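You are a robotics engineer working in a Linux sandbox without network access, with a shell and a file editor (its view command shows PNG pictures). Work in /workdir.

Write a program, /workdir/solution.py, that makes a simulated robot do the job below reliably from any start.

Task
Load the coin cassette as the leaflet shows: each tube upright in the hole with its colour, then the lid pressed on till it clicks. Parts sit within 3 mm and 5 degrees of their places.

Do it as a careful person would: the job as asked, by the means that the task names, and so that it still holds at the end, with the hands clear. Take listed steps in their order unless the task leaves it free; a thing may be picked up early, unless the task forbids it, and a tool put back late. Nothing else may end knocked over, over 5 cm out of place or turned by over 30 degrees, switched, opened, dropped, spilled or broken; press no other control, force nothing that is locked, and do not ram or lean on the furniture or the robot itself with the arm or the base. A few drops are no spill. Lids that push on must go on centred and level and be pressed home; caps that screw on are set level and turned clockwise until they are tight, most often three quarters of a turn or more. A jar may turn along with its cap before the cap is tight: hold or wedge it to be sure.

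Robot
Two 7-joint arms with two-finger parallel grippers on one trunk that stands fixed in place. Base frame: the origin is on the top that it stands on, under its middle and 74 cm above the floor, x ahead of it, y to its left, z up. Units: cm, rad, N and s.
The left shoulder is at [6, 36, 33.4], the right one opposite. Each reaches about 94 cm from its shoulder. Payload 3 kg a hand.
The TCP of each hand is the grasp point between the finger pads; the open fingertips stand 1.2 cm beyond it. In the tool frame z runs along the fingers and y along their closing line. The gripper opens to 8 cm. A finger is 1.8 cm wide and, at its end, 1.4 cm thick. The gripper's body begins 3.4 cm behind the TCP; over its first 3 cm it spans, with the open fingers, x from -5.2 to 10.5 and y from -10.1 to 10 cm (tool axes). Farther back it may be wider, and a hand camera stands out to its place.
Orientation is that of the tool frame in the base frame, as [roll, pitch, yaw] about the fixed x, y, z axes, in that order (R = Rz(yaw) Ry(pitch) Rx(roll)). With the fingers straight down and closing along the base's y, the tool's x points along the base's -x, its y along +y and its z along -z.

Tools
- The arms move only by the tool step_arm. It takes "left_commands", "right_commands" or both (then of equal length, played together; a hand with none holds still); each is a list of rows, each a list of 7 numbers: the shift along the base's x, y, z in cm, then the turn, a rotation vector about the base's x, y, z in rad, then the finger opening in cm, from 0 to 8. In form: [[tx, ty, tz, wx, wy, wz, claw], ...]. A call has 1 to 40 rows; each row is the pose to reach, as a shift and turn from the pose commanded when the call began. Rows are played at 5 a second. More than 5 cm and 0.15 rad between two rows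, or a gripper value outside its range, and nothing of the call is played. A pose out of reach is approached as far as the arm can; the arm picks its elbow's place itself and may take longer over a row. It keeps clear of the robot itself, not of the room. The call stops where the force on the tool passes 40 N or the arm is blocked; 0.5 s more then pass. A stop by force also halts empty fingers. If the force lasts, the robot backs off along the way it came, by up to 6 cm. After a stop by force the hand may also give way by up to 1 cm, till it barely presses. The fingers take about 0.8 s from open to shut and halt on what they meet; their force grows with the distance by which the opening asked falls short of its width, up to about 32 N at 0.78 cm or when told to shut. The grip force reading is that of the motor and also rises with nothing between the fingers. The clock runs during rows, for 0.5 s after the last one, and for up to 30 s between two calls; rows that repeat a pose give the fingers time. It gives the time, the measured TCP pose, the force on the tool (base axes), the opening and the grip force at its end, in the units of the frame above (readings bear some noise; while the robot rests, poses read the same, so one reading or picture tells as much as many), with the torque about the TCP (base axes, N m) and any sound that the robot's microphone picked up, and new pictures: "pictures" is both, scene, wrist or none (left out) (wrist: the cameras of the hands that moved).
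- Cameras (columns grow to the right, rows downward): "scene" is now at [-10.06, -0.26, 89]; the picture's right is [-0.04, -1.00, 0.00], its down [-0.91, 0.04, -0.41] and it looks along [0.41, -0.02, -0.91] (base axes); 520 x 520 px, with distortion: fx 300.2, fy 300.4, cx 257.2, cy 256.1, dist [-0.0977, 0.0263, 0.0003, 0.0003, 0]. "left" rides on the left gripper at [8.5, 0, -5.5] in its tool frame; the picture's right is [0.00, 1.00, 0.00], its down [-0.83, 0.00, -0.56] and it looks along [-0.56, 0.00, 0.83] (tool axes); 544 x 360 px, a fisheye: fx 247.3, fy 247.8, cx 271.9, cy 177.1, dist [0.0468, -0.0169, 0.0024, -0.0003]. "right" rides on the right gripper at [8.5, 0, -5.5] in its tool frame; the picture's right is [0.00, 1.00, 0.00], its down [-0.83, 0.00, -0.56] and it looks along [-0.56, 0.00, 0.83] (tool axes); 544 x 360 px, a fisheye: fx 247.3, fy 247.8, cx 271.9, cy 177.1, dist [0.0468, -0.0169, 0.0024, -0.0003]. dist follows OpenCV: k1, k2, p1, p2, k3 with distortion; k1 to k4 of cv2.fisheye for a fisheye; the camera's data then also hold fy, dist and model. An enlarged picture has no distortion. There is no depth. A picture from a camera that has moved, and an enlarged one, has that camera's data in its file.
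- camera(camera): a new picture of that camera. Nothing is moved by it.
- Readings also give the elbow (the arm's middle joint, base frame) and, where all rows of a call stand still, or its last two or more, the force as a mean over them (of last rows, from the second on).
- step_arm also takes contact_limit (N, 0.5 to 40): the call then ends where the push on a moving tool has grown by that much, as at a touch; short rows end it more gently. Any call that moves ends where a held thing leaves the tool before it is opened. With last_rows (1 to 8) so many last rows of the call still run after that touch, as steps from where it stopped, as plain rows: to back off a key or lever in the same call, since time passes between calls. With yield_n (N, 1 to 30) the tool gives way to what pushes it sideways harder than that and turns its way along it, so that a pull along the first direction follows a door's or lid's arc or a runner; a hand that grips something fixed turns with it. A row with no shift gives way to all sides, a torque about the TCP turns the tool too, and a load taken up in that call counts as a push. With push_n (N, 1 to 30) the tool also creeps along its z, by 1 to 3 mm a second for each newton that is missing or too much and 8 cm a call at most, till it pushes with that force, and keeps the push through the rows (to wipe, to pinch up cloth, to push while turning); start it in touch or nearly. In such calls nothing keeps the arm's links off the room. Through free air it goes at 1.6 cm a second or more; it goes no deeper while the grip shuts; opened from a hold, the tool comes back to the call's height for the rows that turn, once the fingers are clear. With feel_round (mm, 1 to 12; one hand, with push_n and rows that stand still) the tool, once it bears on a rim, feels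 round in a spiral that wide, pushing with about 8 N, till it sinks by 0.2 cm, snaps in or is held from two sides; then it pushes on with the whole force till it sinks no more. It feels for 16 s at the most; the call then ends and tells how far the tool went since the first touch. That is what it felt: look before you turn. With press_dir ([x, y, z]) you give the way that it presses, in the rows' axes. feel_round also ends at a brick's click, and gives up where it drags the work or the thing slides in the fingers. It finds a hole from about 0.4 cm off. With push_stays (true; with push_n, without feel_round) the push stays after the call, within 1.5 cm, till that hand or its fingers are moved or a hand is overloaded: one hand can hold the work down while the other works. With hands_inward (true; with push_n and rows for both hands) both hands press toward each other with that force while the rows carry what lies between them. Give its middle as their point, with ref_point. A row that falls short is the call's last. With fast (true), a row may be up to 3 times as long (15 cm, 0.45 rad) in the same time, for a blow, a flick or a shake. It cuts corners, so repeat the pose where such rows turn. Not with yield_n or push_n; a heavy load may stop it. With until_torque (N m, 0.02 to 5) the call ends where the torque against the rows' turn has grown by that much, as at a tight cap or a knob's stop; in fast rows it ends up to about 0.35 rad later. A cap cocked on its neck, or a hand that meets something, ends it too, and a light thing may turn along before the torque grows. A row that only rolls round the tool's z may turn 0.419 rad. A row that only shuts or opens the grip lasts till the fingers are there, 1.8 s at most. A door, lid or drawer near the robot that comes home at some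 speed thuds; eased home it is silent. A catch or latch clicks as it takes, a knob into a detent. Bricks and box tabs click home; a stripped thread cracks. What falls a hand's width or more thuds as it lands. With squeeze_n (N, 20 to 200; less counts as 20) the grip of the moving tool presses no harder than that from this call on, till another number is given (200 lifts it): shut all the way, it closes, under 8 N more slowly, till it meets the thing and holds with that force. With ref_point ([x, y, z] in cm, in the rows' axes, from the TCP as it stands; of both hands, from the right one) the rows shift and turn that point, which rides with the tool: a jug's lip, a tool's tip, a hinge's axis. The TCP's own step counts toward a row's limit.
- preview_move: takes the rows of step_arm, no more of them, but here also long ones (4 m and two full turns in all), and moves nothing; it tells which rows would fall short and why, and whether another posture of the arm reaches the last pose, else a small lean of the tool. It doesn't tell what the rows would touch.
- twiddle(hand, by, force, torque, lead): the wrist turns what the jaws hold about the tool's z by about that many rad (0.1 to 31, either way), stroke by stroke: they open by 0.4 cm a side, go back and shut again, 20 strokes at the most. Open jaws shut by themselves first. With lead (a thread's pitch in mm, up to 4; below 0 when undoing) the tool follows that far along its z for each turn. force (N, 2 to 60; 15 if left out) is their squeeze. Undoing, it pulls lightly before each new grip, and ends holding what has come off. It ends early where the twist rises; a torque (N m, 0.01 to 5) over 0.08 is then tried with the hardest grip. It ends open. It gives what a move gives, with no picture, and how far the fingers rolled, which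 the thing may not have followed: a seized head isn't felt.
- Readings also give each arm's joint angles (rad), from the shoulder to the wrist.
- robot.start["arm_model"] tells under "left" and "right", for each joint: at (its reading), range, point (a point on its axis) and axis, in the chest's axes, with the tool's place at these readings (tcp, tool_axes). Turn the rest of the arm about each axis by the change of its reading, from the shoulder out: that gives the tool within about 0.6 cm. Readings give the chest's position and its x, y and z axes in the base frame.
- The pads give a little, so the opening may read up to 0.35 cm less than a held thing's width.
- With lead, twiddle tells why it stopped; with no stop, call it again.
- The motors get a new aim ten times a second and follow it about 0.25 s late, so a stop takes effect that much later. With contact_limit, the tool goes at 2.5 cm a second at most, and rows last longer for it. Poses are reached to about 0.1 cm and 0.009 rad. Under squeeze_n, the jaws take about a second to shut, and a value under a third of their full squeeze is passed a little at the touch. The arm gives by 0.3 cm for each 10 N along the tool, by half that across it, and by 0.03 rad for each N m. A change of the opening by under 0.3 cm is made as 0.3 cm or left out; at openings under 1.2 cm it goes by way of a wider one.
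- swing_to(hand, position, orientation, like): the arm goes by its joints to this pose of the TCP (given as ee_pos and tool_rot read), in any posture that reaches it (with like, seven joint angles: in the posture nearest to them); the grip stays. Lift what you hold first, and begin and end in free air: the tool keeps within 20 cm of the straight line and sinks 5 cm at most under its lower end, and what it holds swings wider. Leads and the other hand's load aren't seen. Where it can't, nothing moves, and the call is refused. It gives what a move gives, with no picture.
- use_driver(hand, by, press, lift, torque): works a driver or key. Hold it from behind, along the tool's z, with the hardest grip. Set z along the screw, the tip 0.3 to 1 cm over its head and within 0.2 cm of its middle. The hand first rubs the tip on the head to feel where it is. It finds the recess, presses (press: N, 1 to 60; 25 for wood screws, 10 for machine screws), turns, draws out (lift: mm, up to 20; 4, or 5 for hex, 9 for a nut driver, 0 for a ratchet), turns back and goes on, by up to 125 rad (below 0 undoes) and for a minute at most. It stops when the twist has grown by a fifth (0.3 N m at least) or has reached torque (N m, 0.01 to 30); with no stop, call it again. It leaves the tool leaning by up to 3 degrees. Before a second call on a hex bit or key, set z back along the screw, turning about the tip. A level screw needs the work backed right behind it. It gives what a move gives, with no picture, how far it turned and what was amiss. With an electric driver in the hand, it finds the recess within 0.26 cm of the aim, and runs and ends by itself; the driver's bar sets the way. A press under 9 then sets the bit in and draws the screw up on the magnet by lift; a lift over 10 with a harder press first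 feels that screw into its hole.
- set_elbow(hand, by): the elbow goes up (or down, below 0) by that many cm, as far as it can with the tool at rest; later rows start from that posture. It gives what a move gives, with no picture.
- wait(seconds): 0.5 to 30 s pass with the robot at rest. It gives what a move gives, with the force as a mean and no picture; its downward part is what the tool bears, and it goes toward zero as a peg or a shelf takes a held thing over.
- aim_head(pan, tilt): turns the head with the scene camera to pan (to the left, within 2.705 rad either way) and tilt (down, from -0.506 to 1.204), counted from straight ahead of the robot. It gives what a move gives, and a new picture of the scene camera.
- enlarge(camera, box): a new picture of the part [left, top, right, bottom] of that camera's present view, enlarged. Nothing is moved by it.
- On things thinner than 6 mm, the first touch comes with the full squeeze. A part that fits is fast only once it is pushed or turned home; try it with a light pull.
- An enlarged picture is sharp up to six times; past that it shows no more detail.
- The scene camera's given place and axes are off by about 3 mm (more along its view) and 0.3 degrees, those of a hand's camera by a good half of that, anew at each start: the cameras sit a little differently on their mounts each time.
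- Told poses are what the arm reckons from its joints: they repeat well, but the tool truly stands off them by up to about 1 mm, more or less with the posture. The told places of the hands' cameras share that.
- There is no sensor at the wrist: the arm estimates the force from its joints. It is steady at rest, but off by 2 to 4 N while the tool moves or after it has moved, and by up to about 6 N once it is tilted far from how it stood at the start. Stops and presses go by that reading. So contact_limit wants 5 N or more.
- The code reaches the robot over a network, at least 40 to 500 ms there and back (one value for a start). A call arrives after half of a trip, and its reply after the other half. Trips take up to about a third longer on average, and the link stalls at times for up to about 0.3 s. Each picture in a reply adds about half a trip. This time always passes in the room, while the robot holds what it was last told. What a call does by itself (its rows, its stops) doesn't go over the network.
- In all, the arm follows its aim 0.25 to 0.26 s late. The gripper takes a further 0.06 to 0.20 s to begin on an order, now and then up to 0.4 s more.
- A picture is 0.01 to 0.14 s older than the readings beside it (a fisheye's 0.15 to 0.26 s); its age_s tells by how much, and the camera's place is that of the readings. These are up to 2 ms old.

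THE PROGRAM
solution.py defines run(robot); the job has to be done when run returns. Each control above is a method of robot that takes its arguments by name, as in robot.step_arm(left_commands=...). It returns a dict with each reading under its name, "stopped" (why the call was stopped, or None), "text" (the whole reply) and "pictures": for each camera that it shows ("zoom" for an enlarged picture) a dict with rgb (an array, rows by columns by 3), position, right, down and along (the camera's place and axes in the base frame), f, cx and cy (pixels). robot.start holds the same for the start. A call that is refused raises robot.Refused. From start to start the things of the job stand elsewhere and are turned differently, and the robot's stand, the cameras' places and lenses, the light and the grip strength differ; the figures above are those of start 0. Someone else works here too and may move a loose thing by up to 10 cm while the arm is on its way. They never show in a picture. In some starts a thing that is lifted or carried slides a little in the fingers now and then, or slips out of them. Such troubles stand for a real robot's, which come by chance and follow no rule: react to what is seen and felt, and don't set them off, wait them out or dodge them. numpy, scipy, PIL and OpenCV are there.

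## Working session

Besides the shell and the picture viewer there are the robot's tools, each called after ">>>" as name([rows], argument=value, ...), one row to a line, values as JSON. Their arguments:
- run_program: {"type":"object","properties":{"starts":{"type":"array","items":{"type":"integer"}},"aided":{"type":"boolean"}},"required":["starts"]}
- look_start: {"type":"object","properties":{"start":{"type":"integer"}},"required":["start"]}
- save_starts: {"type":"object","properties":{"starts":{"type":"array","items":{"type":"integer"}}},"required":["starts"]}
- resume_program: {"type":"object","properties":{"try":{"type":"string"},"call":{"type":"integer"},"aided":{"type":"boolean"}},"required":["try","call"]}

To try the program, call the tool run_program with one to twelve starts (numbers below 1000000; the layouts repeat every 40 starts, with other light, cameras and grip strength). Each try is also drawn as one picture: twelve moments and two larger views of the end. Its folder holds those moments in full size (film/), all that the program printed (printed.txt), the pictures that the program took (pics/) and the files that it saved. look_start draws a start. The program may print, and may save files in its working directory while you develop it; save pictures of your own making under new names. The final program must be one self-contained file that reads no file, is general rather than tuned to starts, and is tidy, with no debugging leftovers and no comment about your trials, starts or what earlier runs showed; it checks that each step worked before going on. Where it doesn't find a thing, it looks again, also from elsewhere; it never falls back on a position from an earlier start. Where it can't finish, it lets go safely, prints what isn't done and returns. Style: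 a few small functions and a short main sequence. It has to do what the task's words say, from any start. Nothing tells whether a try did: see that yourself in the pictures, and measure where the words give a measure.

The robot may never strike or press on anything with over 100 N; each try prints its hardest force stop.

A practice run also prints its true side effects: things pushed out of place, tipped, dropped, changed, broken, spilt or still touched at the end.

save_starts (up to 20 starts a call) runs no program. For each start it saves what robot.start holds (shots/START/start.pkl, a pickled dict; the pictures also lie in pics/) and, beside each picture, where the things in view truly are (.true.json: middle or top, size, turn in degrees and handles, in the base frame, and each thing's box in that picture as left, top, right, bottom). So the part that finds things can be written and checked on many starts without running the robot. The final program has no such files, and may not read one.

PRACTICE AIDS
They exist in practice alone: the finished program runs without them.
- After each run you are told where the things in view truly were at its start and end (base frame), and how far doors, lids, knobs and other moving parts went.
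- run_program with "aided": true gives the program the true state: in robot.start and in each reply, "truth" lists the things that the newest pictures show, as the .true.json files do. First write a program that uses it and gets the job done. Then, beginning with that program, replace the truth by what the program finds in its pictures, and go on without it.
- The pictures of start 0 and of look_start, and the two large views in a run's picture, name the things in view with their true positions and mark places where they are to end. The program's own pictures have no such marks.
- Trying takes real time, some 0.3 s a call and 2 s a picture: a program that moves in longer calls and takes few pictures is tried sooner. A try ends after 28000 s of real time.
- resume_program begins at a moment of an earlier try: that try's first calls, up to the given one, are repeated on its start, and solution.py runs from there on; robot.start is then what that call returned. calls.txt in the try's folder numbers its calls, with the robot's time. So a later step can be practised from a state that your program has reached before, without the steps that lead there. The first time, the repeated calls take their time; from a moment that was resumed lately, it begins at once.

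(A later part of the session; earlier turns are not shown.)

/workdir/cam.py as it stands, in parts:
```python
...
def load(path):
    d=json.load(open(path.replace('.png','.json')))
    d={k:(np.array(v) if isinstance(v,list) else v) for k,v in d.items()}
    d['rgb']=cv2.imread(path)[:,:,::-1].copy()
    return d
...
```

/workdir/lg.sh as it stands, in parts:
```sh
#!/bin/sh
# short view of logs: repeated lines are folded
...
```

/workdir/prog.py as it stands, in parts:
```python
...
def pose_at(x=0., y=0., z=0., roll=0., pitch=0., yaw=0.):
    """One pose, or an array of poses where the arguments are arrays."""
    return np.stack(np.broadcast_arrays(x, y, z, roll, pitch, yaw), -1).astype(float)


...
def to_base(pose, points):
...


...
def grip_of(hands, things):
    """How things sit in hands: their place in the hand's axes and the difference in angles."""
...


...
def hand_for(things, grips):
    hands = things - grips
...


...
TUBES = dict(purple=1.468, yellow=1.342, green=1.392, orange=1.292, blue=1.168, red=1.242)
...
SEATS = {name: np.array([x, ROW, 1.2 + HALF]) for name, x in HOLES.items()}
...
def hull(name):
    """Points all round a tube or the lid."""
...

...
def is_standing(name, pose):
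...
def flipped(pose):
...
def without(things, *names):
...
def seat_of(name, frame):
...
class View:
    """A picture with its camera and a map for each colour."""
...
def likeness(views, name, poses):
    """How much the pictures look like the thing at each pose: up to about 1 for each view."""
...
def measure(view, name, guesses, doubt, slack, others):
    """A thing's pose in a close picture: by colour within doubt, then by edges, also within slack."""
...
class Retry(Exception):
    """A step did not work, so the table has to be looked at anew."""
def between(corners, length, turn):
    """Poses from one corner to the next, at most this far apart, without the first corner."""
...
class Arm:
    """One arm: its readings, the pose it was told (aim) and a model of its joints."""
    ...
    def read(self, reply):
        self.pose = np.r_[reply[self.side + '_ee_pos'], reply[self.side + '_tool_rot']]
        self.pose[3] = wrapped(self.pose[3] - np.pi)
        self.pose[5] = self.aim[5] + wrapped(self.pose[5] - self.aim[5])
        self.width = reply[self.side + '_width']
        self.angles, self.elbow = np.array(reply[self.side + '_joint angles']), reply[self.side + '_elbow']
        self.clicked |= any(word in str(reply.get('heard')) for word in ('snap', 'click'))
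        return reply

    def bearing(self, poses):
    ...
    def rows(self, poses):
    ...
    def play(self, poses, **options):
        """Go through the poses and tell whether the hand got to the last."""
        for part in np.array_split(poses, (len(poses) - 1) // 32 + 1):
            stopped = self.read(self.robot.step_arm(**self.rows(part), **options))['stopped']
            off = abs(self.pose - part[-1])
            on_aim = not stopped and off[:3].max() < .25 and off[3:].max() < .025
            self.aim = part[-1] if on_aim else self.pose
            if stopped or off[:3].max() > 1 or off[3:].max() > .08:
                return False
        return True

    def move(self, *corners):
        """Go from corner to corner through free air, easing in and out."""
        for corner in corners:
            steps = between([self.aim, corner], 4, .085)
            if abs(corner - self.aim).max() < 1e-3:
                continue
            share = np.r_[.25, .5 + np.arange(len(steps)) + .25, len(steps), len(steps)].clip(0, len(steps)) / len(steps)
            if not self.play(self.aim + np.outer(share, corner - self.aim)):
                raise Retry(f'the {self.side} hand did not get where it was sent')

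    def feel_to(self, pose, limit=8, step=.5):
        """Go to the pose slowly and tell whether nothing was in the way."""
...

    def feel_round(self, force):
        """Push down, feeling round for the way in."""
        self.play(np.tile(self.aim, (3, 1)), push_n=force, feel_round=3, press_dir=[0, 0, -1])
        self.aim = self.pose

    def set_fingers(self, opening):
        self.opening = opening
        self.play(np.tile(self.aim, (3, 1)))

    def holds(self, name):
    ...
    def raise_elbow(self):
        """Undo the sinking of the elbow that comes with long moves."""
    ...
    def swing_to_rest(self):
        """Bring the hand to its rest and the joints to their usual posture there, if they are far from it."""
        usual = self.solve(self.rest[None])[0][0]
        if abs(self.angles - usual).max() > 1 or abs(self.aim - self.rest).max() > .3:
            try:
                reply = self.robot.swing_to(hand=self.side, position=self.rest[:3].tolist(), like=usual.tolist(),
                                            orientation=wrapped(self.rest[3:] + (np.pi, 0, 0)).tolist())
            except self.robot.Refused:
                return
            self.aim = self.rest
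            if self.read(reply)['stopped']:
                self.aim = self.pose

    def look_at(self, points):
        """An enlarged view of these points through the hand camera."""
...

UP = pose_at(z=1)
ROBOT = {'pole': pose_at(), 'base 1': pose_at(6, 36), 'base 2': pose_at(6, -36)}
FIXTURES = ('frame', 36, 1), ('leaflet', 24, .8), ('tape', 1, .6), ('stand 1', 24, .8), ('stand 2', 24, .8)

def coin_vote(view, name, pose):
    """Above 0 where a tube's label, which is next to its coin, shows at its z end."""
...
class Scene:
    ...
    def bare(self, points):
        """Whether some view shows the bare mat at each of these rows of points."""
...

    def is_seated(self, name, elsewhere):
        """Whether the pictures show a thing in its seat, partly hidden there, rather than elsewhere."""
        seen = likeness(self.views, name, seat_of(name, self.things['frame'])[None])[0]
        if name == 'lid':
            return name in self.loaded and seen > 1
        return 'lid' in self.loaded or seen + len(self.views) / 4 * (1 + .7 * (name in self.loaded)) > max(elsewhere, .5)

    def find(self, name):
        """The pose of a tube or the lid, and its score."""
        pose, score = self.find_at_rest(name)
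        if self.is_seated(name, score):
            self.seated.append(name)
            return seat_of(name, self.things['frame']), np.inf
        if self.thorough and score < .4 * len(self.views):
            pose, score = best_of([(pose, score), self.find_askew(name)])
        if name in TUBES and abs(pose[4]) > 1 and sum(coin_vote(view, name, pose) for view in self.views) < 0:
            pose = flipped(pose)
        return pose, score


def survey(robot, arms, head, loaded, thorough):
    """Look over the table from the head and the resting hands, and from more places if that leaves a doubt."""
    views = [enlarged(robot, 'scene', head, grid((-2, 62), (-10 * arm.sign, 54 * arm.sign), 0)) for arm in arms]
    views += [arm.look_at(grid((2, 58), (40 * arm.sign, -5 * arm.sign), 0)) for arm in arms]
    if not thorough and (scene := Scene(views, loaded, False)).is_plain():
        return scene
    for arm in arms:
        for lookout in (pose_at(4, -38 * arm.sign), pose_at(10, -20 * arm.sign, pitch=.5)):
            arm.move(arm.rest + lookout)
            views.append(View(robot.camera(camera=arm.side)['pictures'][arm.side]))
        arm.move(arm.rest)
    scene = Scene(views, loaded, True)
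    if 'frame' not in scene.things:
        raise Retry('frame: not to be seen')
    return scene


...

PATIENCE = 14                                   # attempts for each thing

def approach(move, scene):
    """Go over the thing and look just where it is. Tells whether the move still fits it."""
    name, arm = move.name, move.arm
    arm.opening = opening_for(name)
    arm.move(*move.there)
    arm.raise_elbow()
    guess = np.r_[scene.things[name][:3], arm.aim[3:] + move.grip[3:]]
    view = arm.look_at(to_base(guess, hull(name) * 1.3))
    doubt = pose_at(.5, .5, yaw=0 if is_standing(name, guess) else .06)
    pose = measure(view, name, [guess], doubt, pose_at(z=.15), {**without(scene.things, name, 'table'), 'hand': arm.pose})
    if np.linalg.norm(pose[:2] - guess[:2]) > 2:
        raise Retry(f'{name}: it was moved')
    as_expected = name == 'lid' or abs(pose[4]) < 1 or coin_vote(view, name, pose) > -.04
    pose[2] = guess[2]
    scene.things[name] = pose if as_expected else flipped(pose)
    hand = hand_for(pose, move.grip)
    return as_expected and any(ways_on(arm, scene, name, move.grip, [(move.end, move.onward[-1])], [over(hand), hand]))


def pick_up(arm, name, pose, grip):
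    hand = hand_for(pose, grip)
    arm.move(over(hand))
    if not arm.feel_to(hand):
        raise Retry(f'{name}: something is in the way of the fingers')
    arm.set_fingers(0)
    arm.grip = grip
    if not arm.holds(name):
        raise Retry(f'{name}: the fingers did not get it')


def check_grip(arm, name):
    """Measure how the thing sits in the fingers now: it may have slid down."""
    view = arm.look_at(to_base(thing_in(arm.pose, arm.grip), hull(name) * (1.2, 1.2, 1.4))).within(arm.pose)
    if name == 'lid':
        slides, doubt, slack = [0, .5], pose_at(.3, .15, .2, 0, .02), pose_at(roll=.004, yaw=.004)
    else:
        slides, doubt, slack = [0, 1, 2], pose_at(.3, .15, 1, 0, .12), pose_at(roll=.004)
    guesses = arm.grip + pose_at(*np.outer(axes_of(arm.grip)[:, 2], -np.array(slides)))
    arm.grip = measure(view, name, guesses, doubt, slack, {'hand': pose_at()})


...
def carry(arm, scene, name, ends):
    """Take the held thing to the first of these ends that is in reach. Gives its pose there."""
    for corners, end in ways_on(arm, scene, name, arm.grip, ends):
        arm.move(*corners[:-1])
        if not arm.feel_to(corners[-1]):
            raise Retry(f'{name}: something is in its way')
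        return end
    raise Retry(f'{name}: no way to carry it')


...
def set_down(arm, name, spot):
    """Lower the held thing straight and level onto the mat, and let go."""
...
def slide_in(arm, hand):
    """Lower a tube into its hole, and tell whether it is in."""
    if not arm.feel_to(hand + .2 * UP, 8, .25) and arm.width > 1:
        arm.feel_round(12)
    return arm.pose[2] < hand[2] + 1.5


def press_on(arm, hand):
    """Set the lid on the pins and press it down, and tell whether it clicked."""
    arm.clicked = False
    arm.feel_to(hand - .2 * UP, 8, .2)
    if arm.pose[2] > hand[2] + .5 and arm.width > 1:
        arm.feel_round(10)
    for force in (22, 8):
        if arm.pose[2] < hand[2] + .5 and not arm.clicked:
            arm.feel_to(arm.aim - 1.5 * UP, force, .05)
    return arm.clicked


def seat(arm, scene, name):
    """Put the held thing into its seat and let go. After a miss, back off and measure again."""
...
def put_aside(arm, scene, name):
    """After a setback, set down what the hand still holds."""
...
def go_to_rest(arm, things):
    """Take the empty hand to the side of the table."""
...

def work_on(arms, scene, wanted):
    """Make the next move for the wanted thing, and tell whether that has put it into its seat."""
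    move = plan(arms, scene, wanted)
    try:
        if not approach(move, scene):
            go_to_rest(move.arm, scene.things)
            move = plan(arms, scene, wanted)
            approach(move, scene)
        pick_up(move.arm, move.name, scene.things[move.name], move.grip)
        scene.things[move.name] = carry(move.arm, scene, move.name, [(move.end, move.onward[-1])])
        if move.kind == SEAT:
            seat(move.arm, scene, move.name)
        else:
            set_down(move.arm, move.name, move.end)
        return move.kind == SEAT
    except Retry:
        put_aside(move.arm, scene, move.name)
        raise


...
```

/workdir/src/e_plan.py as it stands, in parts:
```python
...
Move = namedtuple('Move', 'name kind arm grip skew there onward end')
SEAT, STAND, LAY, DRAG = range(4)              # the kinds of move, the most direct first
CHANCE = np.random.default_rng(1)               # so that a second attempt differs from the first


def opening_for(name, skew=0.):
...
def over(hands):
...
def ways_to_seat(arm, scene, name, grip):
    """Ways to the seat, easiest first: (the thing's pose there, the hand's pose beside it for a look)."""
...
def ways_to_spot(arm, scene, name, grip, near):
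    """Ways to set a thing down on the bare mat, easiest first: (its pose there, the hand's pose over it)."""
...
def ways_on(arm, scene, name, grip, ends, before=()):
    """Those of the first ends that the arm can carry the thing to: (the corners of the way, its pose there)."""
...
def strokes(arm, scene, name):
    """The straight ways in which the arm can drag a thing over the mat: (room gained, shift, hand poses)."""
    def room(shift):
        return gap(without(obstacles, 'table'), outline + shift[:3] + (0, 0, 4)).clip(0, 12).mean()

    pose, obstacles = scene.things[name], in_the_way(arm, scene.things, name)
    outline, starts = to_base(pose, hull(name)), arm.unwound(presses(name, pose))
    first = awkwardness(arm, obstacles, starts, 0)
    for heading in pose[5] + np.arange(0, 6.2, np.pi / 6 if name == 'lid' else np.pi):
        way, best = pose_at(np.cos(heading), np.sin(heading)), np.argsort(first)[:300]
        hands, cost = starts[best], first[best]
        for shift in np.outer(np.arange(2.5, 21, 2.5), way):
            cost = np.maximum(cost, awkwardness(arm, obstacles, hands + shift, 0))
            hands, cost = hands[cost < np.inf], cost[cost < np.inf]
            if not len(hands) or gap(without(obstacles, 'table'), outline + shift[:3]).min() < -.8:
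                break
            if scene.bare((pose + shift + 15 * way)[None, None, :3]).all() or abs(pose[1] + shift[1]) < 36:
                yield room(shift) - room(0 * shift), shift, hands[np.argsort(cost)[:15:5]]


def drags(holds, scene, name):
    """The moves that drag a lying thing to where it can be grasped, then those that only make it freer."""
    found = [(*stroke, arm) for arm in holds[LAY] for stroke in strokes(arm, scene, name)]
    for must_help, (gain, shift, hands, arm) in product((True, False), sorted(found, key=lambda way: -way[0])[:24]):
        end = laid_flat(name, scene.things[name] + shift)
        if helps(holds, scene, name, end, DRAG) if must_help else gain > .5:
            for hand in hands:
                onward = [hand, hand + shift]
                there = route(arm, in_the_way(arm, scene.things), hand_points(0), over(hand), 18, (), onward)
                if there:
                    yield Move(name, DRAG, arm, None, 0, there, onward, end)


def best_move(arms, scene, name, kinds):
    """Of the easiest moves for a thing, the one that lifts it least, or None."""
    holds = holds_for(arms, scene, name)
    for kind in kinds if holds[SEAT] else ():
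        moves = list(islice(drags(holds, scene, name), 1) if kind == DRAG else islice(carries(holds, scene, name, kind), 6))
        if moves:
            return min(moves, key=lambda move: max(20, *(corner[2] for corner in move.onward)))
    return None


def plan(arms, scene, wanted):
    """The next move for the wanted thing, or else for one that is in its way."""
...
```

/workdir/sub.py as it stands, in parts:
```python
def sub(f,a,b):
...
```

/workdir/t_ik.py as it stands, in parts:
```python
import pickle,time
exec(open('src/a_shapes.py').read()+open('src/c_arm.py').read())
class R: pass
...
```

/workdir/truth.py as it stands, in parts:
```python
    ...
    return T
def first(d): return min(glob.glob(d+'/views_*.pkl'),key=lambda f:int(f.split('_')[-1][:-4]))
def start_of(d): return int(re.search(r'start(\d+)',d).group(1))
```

```bash
cd /workdir && export OMP_NUM_THREADS=1 && python - <<'E'
from sub import *
sub('e_plan.py',"""            if scene.bare((pose + shift + 15 * way)[None, None, :3]).all() or abs(pose[1] + shift[1]) < 36:""",
"""            x, y = (pose + shift)[:2]
            if x > 12 and (abs(y) < 36 or scene.bare((pose + shift + 15 * way)[None, None, :3]).all()):""")
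sub('e_plan.py',"Move(name, DRAG, arm, None, 0, there, onward, end)","Move(name, DRAG, arm, grip_of(hand, scene.things[name]), 0, there, onward, end)")
sub('e_plan.py',"CHANCE = np.random.default_rng(1)               # so that a second attempt differs from the first\n","")
sub('d_scene.py',"UP = pose_at(z=1)\n","UP = pose_at(z=1)\nCHANCE = np.random.default_rng(1)               # so that a second attempt differs from the first\n")
sub('d_scene.py',"arm.move(arm.rest + lookout)","arm.move(arm.rest + lookout + pose_at(*CHANCE.random(2) * (6, -6 * arm.sign)))")
sub('e_plan.py',"return min(moves, key=lambda move: max(20, *(corner[2] for corner in move.onward)))",
 "return min(moves, key=lambda move: max(20, *(corner[2] for corner in move.onward))\n                       + 30 * abs(move.grip[4]) * (kind == SEAT))")
sub('e_plan.py',"the one that lifts it least, or None.","the one that lifts it least and seats it straightest, or None.")
sub('c_arm.py',"        self.width = reply[self.side + '_width']\n","        self.width, self.stopped = reply[self.side + '_width'], reply.get('stopped')\n")
sub('c_arm.py',"""            stopped = self.read(self.robot.step_arm(**self.rows(part), **options))['stopped']
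            off = abs(self.pose - part[-1])
            on_aim = not stopped and""","""            self.read(self.robot.step_arm(**self.rows(part), **options))
            off = abs(self.pose - part[-1])
            on_aim = not self.stopped and""")
sub('c_arm.py',"            if stopped or off","            if self.stopped or off")
sub('c_arm.py',"raise Retry(f'the {self.side} hand did not get where it was sent')","raise Retry(self.stopped or f'the {self.side} hand fell short')")
sub('c_arm.py',"""            if self.read(reply)['stopped']:
""","""            self.read(reply)
            if self.stopped:
""")
sub('c_arm.py',"'click'))\n        return reply\n","'click'))\n")
between('c_arm.py','    def feel_round(','    def set_fingers(','''    def push_down(self, force, shift=0., **options):
        """Bear down with this force, on the spot or along a shift."""
        poses = between([self.aim] * 6 + [self.aim + shift], .7, 1)
        self.play(poses, push_n=force, press_dir=[0, 0, -1], **options)
        self.aim = self.pose

''')
sub('f_steps.py','arm.feel_round(12)','arm.push_down(12, feel_round=3)')
sub('f_steps.py','arm.feel_round(10)','arm.push_down(10, feel_round=3)')
between('f_steps.py','def approach(','def check_grip(','''
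def approach(move, scene):
    """Go over the thing and look just where it is. Gives the hand's pose at it, or None if the move no longer fits."""
    name, arm, skew = move.name, move.arm, pose_at(yaw=move.skew)
    arm.opening = 0 if move.kind == DRAG else opening_for(name, move.skew)
    arm.move(*move.there)
    arm.raise_elbow()
    guess = np.r_[scene.things[name][:3], (arm.aim - skew + move.grip)[3:]]
    view = arm.look_at(to_base(guess, hull(name) * 1.3))
    doubt = pose_at(.5, .5, yaw=0 if is_standing(name, guess) else .06)
    pose = measure(view, name, [guess], doubt, pose_at(z=.15), {**without(scene.things, name, 'table'), 'hand': arm.pose})
    if np.linalg.norm(pose[:2] - guess[:2]) > 2:
        raise Retry(f'{name}: it was moved')
    pose[2] = guess[2]
    hand, scene.things[name] = hand_for(pose, move.grip) + skew, pose
    if move.kind == DRAG:
        return hand
    if name in TUBES and abs(pose[4]) > 1 and coin_vote(view, name, pose) < -.04:
        scene.things[name] = flipped(pose)
        return None
    return hand if any(ways_on(arm, scene, name, move.grip, [(move.end, move.onward[-1])], [over(hand), hand])) else None


def reach_for(arm, name, hand):
    arm.move(over(hand))
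    if not arm.feel_to(hand):
        raise Retry(f'{name}: something is in the way of the fingers')


def drag(arm, name, hand, shift):
    """Press the fingertips on a thing and draw it along."""
    reach_for(arm, name, hand + .3 * UP)
    arm.push_down(8)
    if arm.pose[2] < hand[2] - 1.3:
        raise Retry(f'{name}: the fingers missed it')
    arm.push_down(8, shift)
    arm.move(over(arm.aim))


def pick_up(arm, name, hand, grip):
    reach_for(arm, name, hand)
    arm.set_fingers(0)
    arm.grip = grip
    if not arm.holds(name):
        raise Retry(f'{name}: the fingers did not get it')


''')
sub('f_steps.py',"if not arm.feel_to(corners[-1]):","if not arm.feel_to(corners[-1], 15):")
sub('f_steps.py',"raise Retry(f'{name}: something is in its way')","raise Retry(arm.stopped or f'{name}: something is in its way')")
between('f_steps.py','def work_on(',None,'''def transfer(move, scene, hand):
    """Pick the thing up and take it to the end of the move, or to another that is as good."""
    name, arm = move.name, move.arm
    others = ways_to_seat(arm, scene, name, move.grip) if move.kind == SEAT else ways_to_spot(arm, scene, name, move.grip, hand)
    try:
        pick_up(arm, name, hand, move.grip)
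        scene.things[name] = end = carry(arm, scene, name, [(move.end, move.onward[-1]), *others])
        if move.kind == SEAT:
            seat(arm, scene, name)
        else:
            set_down(arm, name, end)
    except Retry:
        put_aside(arm, scene, name)
        raise


def work_on(arms, scene, wanted):
    """Make the next move for the wanted thing, and tell whether that has put it into its seat."""
    for _ in range(3):
        move = plan(arms, scene, wanted)
        hand = approach(move, scene)
        if hand is None:
            go_to_rest(move.arm, scene.things)
        elif move.kind == DRAG:
            drag(move.arm, move.name, hand, move.onward[1] - move.onward[0])
            return False
        else:
            transfer(move, scene, hand)
            return move.kind == SEAT
    raise Retry(f'{wanted}: no way to take it on')


def run(robot):
    arms = [Arm(robot, side) for side in ('left', 'right')]
    head = View(robot.aim_head(pan=0, tilt=1.1)['pictures']['scene'])
    things, loaded, to_do, attempts, in_doubt = {}, [], list(SEATS), Counter(), False
    while to_do and attempts[to_do[0]] <= PATIENCE:
        for arm in arms:
            go_to_rest(arm, things)
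        attempts[to_do[0]] += 1
        try:
            scene = survey(robot, arms, head, loaded, in_doubt)
            things, to_do, in_doubt = scene.things, [name for name in SEATS if name not in scene.seated], False
            if to_do and attempts[to_do[0]] <= PATIENCE and work_on(arms, scene, to_do[0]):
                loaded.append(to_do[0])
        except Retry as setback:
            print(setback)
            in_doubt = True
    print('not done: ' + ', '.join(to_do) if to_do else 'done')
''')
E
./build.sh; cat > t_seat.py <<'E'
import sys
from truth import *
exec(open('prog.py').read())
A={True:[],False:[]}
for d in sys.argv[1:]:
    seen=set()
    for f in sorted(glob.glob(d+'/views_*.pkl')):
        T,_,seated=pickle.load(open(f.replace('views','scene'),'rb')); P=pickle.load(open(f,'rb'))
        if (len(seated),len(P)) in seen or 'frame' not in T: continue
        seen.add((len(seated),len(P))); views=[View(p) for p in P]
        for n in SEATS:
            s=likeness(views,n,seat_of(n,T['frame'])[None])[0]*4/len(P); A[n in seated].append((round(s,2),n,f[5:-4].replace('views_',''),len(seated)))
print('seated low',sorted(a for a in A[True] if a[1]!='lid' and a[3]<7)[:5]); print('empty high',sorted(a for a in A[False] if a[1]!='lid')[-5:])
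print('lid',sorted(a for a in A[True] if a[1]=='lid')[:3],sorted(a for a in A[False] if a[1]=='lid')[-3:])
E
(timeout 500 python t_seat.py runs/017_* > v/1.txt & timeout 500 python t_plan.py 10 5 > v/2.txt; wait; cat v/1.txt v/2.txt | sed 's/np.float64//g')
```

```text
1139 prog.py
seated low [((0.27), 'orange', '017_start10/314', 6), ((0.28), 'orange', '017_start10/277', 5), ((0.44), 'yellow', '017_start15/174', 3), ((0.51), 'purple', '017_start15/092', 2), ((0.51), 'purple', '017_start15/174', 3)]
empty high [((-0.06), 'red', '017_start10/053', 1), ((-0.06), 'red', '017_start10/277', 5), ((-0.05), 'red', '017_start10/092', 2), ((-0.04), 'red', '017_start10/154', 3), ((-0.04), 'red', '017_start10/240', 4)]
lid [((1.85), 'lid', '017_start9/573', 7), ((2.27), 'lid', '017_start12/472', 7), ((2.52), 'lid', '017_start15/373', 7)] [((0.54), 'lid', '017_start6/137', 2), ((0.67), 'lid', '017_start6/099', 1), ((0.68), 'lid', '017_start6/015', 0)]
10: pRz15 yRz15 gLz15 oRz15 bLz15 rRz15t lLDRAG([15 -3]>[12  1]) lRz12(g15 [13  1]) lLz20  25s
5: pLz15 yRz18t gLz15 oRz15t bRz23(g65 [ 22 -34]) bRz23 rRz15 lLz20  17s
```

```bash
cd /workdir && export OMP_NUM_THREADS=1 && python - <<'E'
from sub import *
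between('d_scene.py','    def is_seated(','    def find(self','''    def is_seated(self, name, elsewhere):
        """Whether a thing is in its seat, where it is partly hidden, given its best score anywhere."""
        seen = likeness(self.views, name, seat_of(name, self.things['frame'])[None])[0] / len(self.views)
        elsewhere /= len(self.views)
        if name == 'lid':
            return name in self.loaded and seen > .25
        if name in self.loaded:
            return 'lid' in self.loaded or seen > 0 or elsewhere < .2
        return seen > max(.05, elsewhere - .15)

''')
sub('f_steps.py',"PATIENCE = 14                                   # attempts for each thing\n\n\n\ndef","PATIENCE = 14                                   # attempts for each thing\n\n\ndef") if "thing\n\n\n\ndef" in open('src/f_steps.py').read() else None
E
./build.sh; python -m pyflakes prog.py 2>/dev/null | head; sed -i 's/grep -v -e .  carry./& -e "  set_elbow"/' lg.sh
```

```text
1142 prog.py
```

>>> run_program(starts=[0,5,6,7,8,10,4,13,14,24,17,18])

```text
start 0: the program ran to its end; ended at 1324 s after 756 calls; force stops 0; side effects: none; picture: runs/022_start0/film.png
truly, at the start (base frame, cm): cassette frame middle [40.1, -1.0, 6.4], turned -79.0 degrees; two euro tube middle [46.9, -29.9, 5.3], turned 19.0 degrees; one euro tube middle [22.0, 12.2, 5.3], turned 63.0 degrees; fifty cent tube middle [12.0, -25.4, 5.3], turned 38.0 degrees; twenty cent tube middle [42.7, 23.2, 6.0], turned -66.0 degrees; ten cent tube middle [24.5, -24.4, 6.0], turned -101.0 degrees; five cent tube middle [43.0, 28.0, 6.0], turned -77.0 degrees; cassette lid middle [18.9, -6.2, 0.8], turned -123.0 degrees; masking tape middle [65.8, -48.0, 1.3], turned -90.0 degrees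; tube stand middle [43.0, 28.0, 1.4], turned -94.0 degrees; leaflet middle [58.9, -3.5, 13.3], turned -91.0 degrees; oil can middle [66.8, -72.0, 9.3], turned -70.0 degrees
truly, at the end (base frame, cm): cassette frame middle [40.1, -1.0, 6.4], turned -79.0 degrees; two euro tube middle [38.7, 8.4, 6.5], turned 106.0 degrees; one euro tube middle [39.4, 4.7, 6.5], turned -75.0 degrees; fifty cent tube middle [40.2, 1.0, 6.5], turned -71.0 degrees; twenty cent tube middle [40.9, -2.7, 6.5], turned 140.0 degrees; ten cent tube middle [41.6, -6.5, 6.5], turned -19.0 degrees; five cent tube middle [42.4, -10.2, 6.5], turned -157.0 degrees; cassette lid middle [40.5, -0.9, 12.7], turned -79.0 degrees
stopped in row 4 (right hand): the held thing left the tool; the commanded pose is now the measured one
stopped in row 8 (left hand): the held thing left the tool; the commanded pose is now the measured one
stopped in row 5 (left hand): the held thing left the tool; the commanded pose is now the measured one
stopped in row 7 (left hand): the held thing left the tool; the commanded pose is now the measured one
done

start 5: the simulator could not run this start; take another

start 6: the simulator could not run this start; take another

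start 7: the simulator could not run this start; take another

start 8: the simulator could not run this start; take another

start 10: the program ran to its end; ended at 1334 s after 635 calls; force stops 0; side effects: none; picture: runs/022_start10/film.png
truly, at the start (base frame, cm): cassette frame middle [24.9, -6.5, 6.4], turned -92.0 degrees; two euro tube middle [36.4, -11.8, 5.3], turned -3.0 degrees; one euro tube middle [27.3, 16.9, 5.3], turned -165.0 degrees; fifty cent tube middle [5.2, -14.6, 5.3], turned 72.0 degrees; twenty cent tube middle [36.3, 18.2, 6.0], turned -55.0 degrees; ten cent tube middle [30.9, -28.7, 6.0], turned -108.0 degrees; five cent tube middle [35.7, 23.0, 6.0], turned -66.0 degrees; cassette lid middle [14.8, -4.1, 0.8], turned -94.0 degrees; leaflet middle [51.9, -11.8, 13.3], turned -92.0 degrees; tube stand middle [35.7, 23.0, 1.4], turned -83.0 degrees; tube stand middle [30.2, -33.5, 1.4], turned -99.0 degrees
truly, at the end (base frame, cm): cassette frame middle [24.9, -6.5, 6.4], turned -92.0 degrees; two euro tube middle [25.7, 2.9, 6.5], turned 84.0 degrees; one euro tube middle [25.5, -0.9, 6.5], turned 57.0 degrees; fifty cent tube middle [25.3, -4.6, 6.5], turned 115.0 degrees; twenty cent tube middle [25.2, -8.5, 6.5], turned -58.0 degrees; ten cent tube middle [25.1, -12.3, 6.5], turned 39.0 degrees; five cent tube middle [24.9, -16.1, 6.5], turned -99.0 degrees; cassette lid middle [25.3, -6.6, 12.7], turned 88.0 degrees
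stopped in row 4 (left hand): the arm was blocked (arm near the robot's body); the commanded pose is now the measured one
frame: not where it was expected
frame: not where it was expected
frame: not where it was expected
frame: not where it was expected
frame: not where it was expected
done

start 4: the program ran to its end; ended at 1198 s after 593 calls; force stops 0; side effects: none; picture: runs/022_start4/film.png
truly, at the start (base frame, cm): cassette frame middle [32.1, -8.8, 6.4], turned -95.0 degrees; two euro tube middle [42.5, -8.8, 5.3], turned 118.0 degrees; one euro tube middle [51.3, 12.7, 1.4], turned -122.0 degrees; fifty cent tube middle [42.4, -32.4, 5.3], turned 103.0 degrees; twenty cent tube middle [40.8, 16.7, 6.0], turned -92.0 degrees; ten cent tube middle [30.6, -35.8, 6.0], turned -91.0 degrees; five cent tube middle [43.2, 20.9, 6.0], turned -103.0 degrees; cassette lid middle [13.1, -4.0, 0.8], turned -77.0 degrees; leaflet middle [59.2, -13.6, 13.3], turned -89.0 degrees; tube stand middle [43.2, 20.9, 1.4], turned -120.0 degrees
truly, at the end (base frame, cm): cassette frame middle [32.1, -8.8, 6.4], turned -95.0 degrees; two euro tube middle [33.3, 0.6, 6.5], turned -129.0 degrees; one euro tube middle [33.0, -3.2, 6.5], turned -144.0 degrees; fifty cent tube middle [32.7, -6.9, 6.5], turned -157.0 degrees; twenty cent tube middle [32.3, -10.7, 6.5], turned 113.0 degrees; ten cent tube middle [31.9, -14.5, 6.5], turned 8.0 degrees; five cent tube middle [31.5, -18.3, 6.5], turned 101.0 degrees; cassette lid middle [32.5, -8.8, 12.7], turned -95.0 degrees
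stopped in row 5 (right hand): the held thing left the tool; the commanded pose is now the measured one
stopped in row 5 (right hand): the held thing left the tool; the commanded pose is now the measured one
the left hand fell short
the left hand fell short
done

start 13: the simulator could not run this start; take another

start 14: the program ran to its end; ended at 2940 s after 1391 calls; force stops 1, the hardest at 40 N; side effects: none; picture: runs/022_start14/film.png
truly, at the start (base frame, cm): cassette frame middle [37.1, 9.6, 6.4], turned -97.0 degrees; two euro tube middle [26.6, -21.3, 1.4], turned 87.0 degrees; one euro tube middle [37.7, 48.5, 5.3], turned -116.0 degrees; fifty cent tube middle [13.0, -2.0, 5.3], turned 46.0 degrees; twenty cent tube middle [34.4, 31.5, 6.0], turned -59.0 degrees; ten cent tube middle [38.8, -12.3, 6.0], turned -103.0 degrees; five cent tube middle [34.1, 36.3, 6.0], turned -70.0 degrees; cassette lid middle [15.3, 15.9, 0.8], turned 33.0 degrees; leaflet middle [62.6, 3.9, 13.3], turned -90.0 degrees; tube stand middle [34.1, 36.3, 1.4], turned -87.0 degrees; tube stand middle [38.4, -17.1, 1.4], turned -94.0 degrees
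truly, at the end (base frame, cm): cassette frame middle [37.1, 9.6, 6.4], turned -97.0 degrees; two euro tube middle [38.7, 19.0, 6.5], turned -161.0 degrees; one euro tube middle [38.2, 15.2, 6.5], turned 147.0 degrees; fifty cent tube middle [37.8, 11.4, 6.5], turned 143.0 degrees; twenty cent tube middle [37.3, 7.6, 6.5], turned 144.0 degrees; ten cent tube middle [36.8, 3.9, 6.5], turned -155.0 degrees; five cent tube middle [36.4, 0.1, 6.5], turned -167.0 degrees; cassette lid middle [54.0, 44.9, 0.8], turned 60.0 degrees
stopped in row 6 (right hand): the held thing left the tool; the commanded pose is now the measured one
stopped in row 20 (right hand): the held thing left the tool; the commanded pose is now the measured one
lid: it does not go into its place
lid: it does not go into its place
lid: it does not go into its place
lid: it does not go into its place
lid: it does not go into its place
lid: it does not go into its place
lid: it does not go into its place
lid: it does not go into its place
lid: it does not go into its place
lid: it does not go into its place
stopped in row 6 (left hand): the held thing left the tool; the commanded pose is now the measured one
lid: it does not go into its place
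lid: it does not go into its place
not done: lid

start 24: the simulator could not run this start; take another

start 17: the program ran to its end; ended at 1012 s after 530 calls; force stops 0; side effects: none; picture: runs/022_start17/film.png
truly, at the start (base frame, cm): cassette frame middle [45.5, 2.6, 6.4], turned 85.0 degrees; two euro tube middle [48.1, -36.3, 5.3], turned 30.0 degrees; one euro tube middle [22.7, 28.8, 5.3], turned -107.0 degrees; fifty cent tube middle [16.7, -28.7, 5.3], turned -52.0 degrees; twenty cent tube middle [26.0, 3.5, 6.0], turned -41.0 degrees; ten cent tube middle [35.3, -29.8, 6.0], turned -90.0 degrees; five cent tube middle [24.3, 8.0, 6.0], turned -52.0 degrees; cassette lid middle [23.6, -9.2, 0.8], turned 1.0 degrees; leaflet middle [62.2, -10.0, 13.3], turned -90.0 degrees; tube stand middle [36.1, -34.5, 1.4], turned -81.0 degrees; tube stand middle [24.3, 8.0, 1.4], turned -69.0 degrees
truly, at the end (base frame, cm): cassette frame middle [45.5, 2.6, 6.4], turned 85.0 degrees; two euro tube middle [44.4, -6.8, 6.5], turned -50.0 degrees; one euro tube middle [44.6, -3.0, 6.5], turned -51.0 degrees; fifty cent tube middle [45.0, 0.8, 6.5], turned 120.0 degrees; twenty cent tube middle [45.3, 4.6, 6.5], turned -24.0 degrees; ten cent tube middle [45.6, 8.4, 6.5], turned -140.0 degrees; five cent tube middle [45.9, 12.2, 6.5], turned -86.0 degrees; cassette lid middle [45.1, 2.7, 12.7], turned -95.0 degrees
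stopped in row 8 (right hand): the held thing left the tool; the commanded pose is now the measured one
lid: the fingers did not get it
done

start 18: the simulator could not run this start; take another
```

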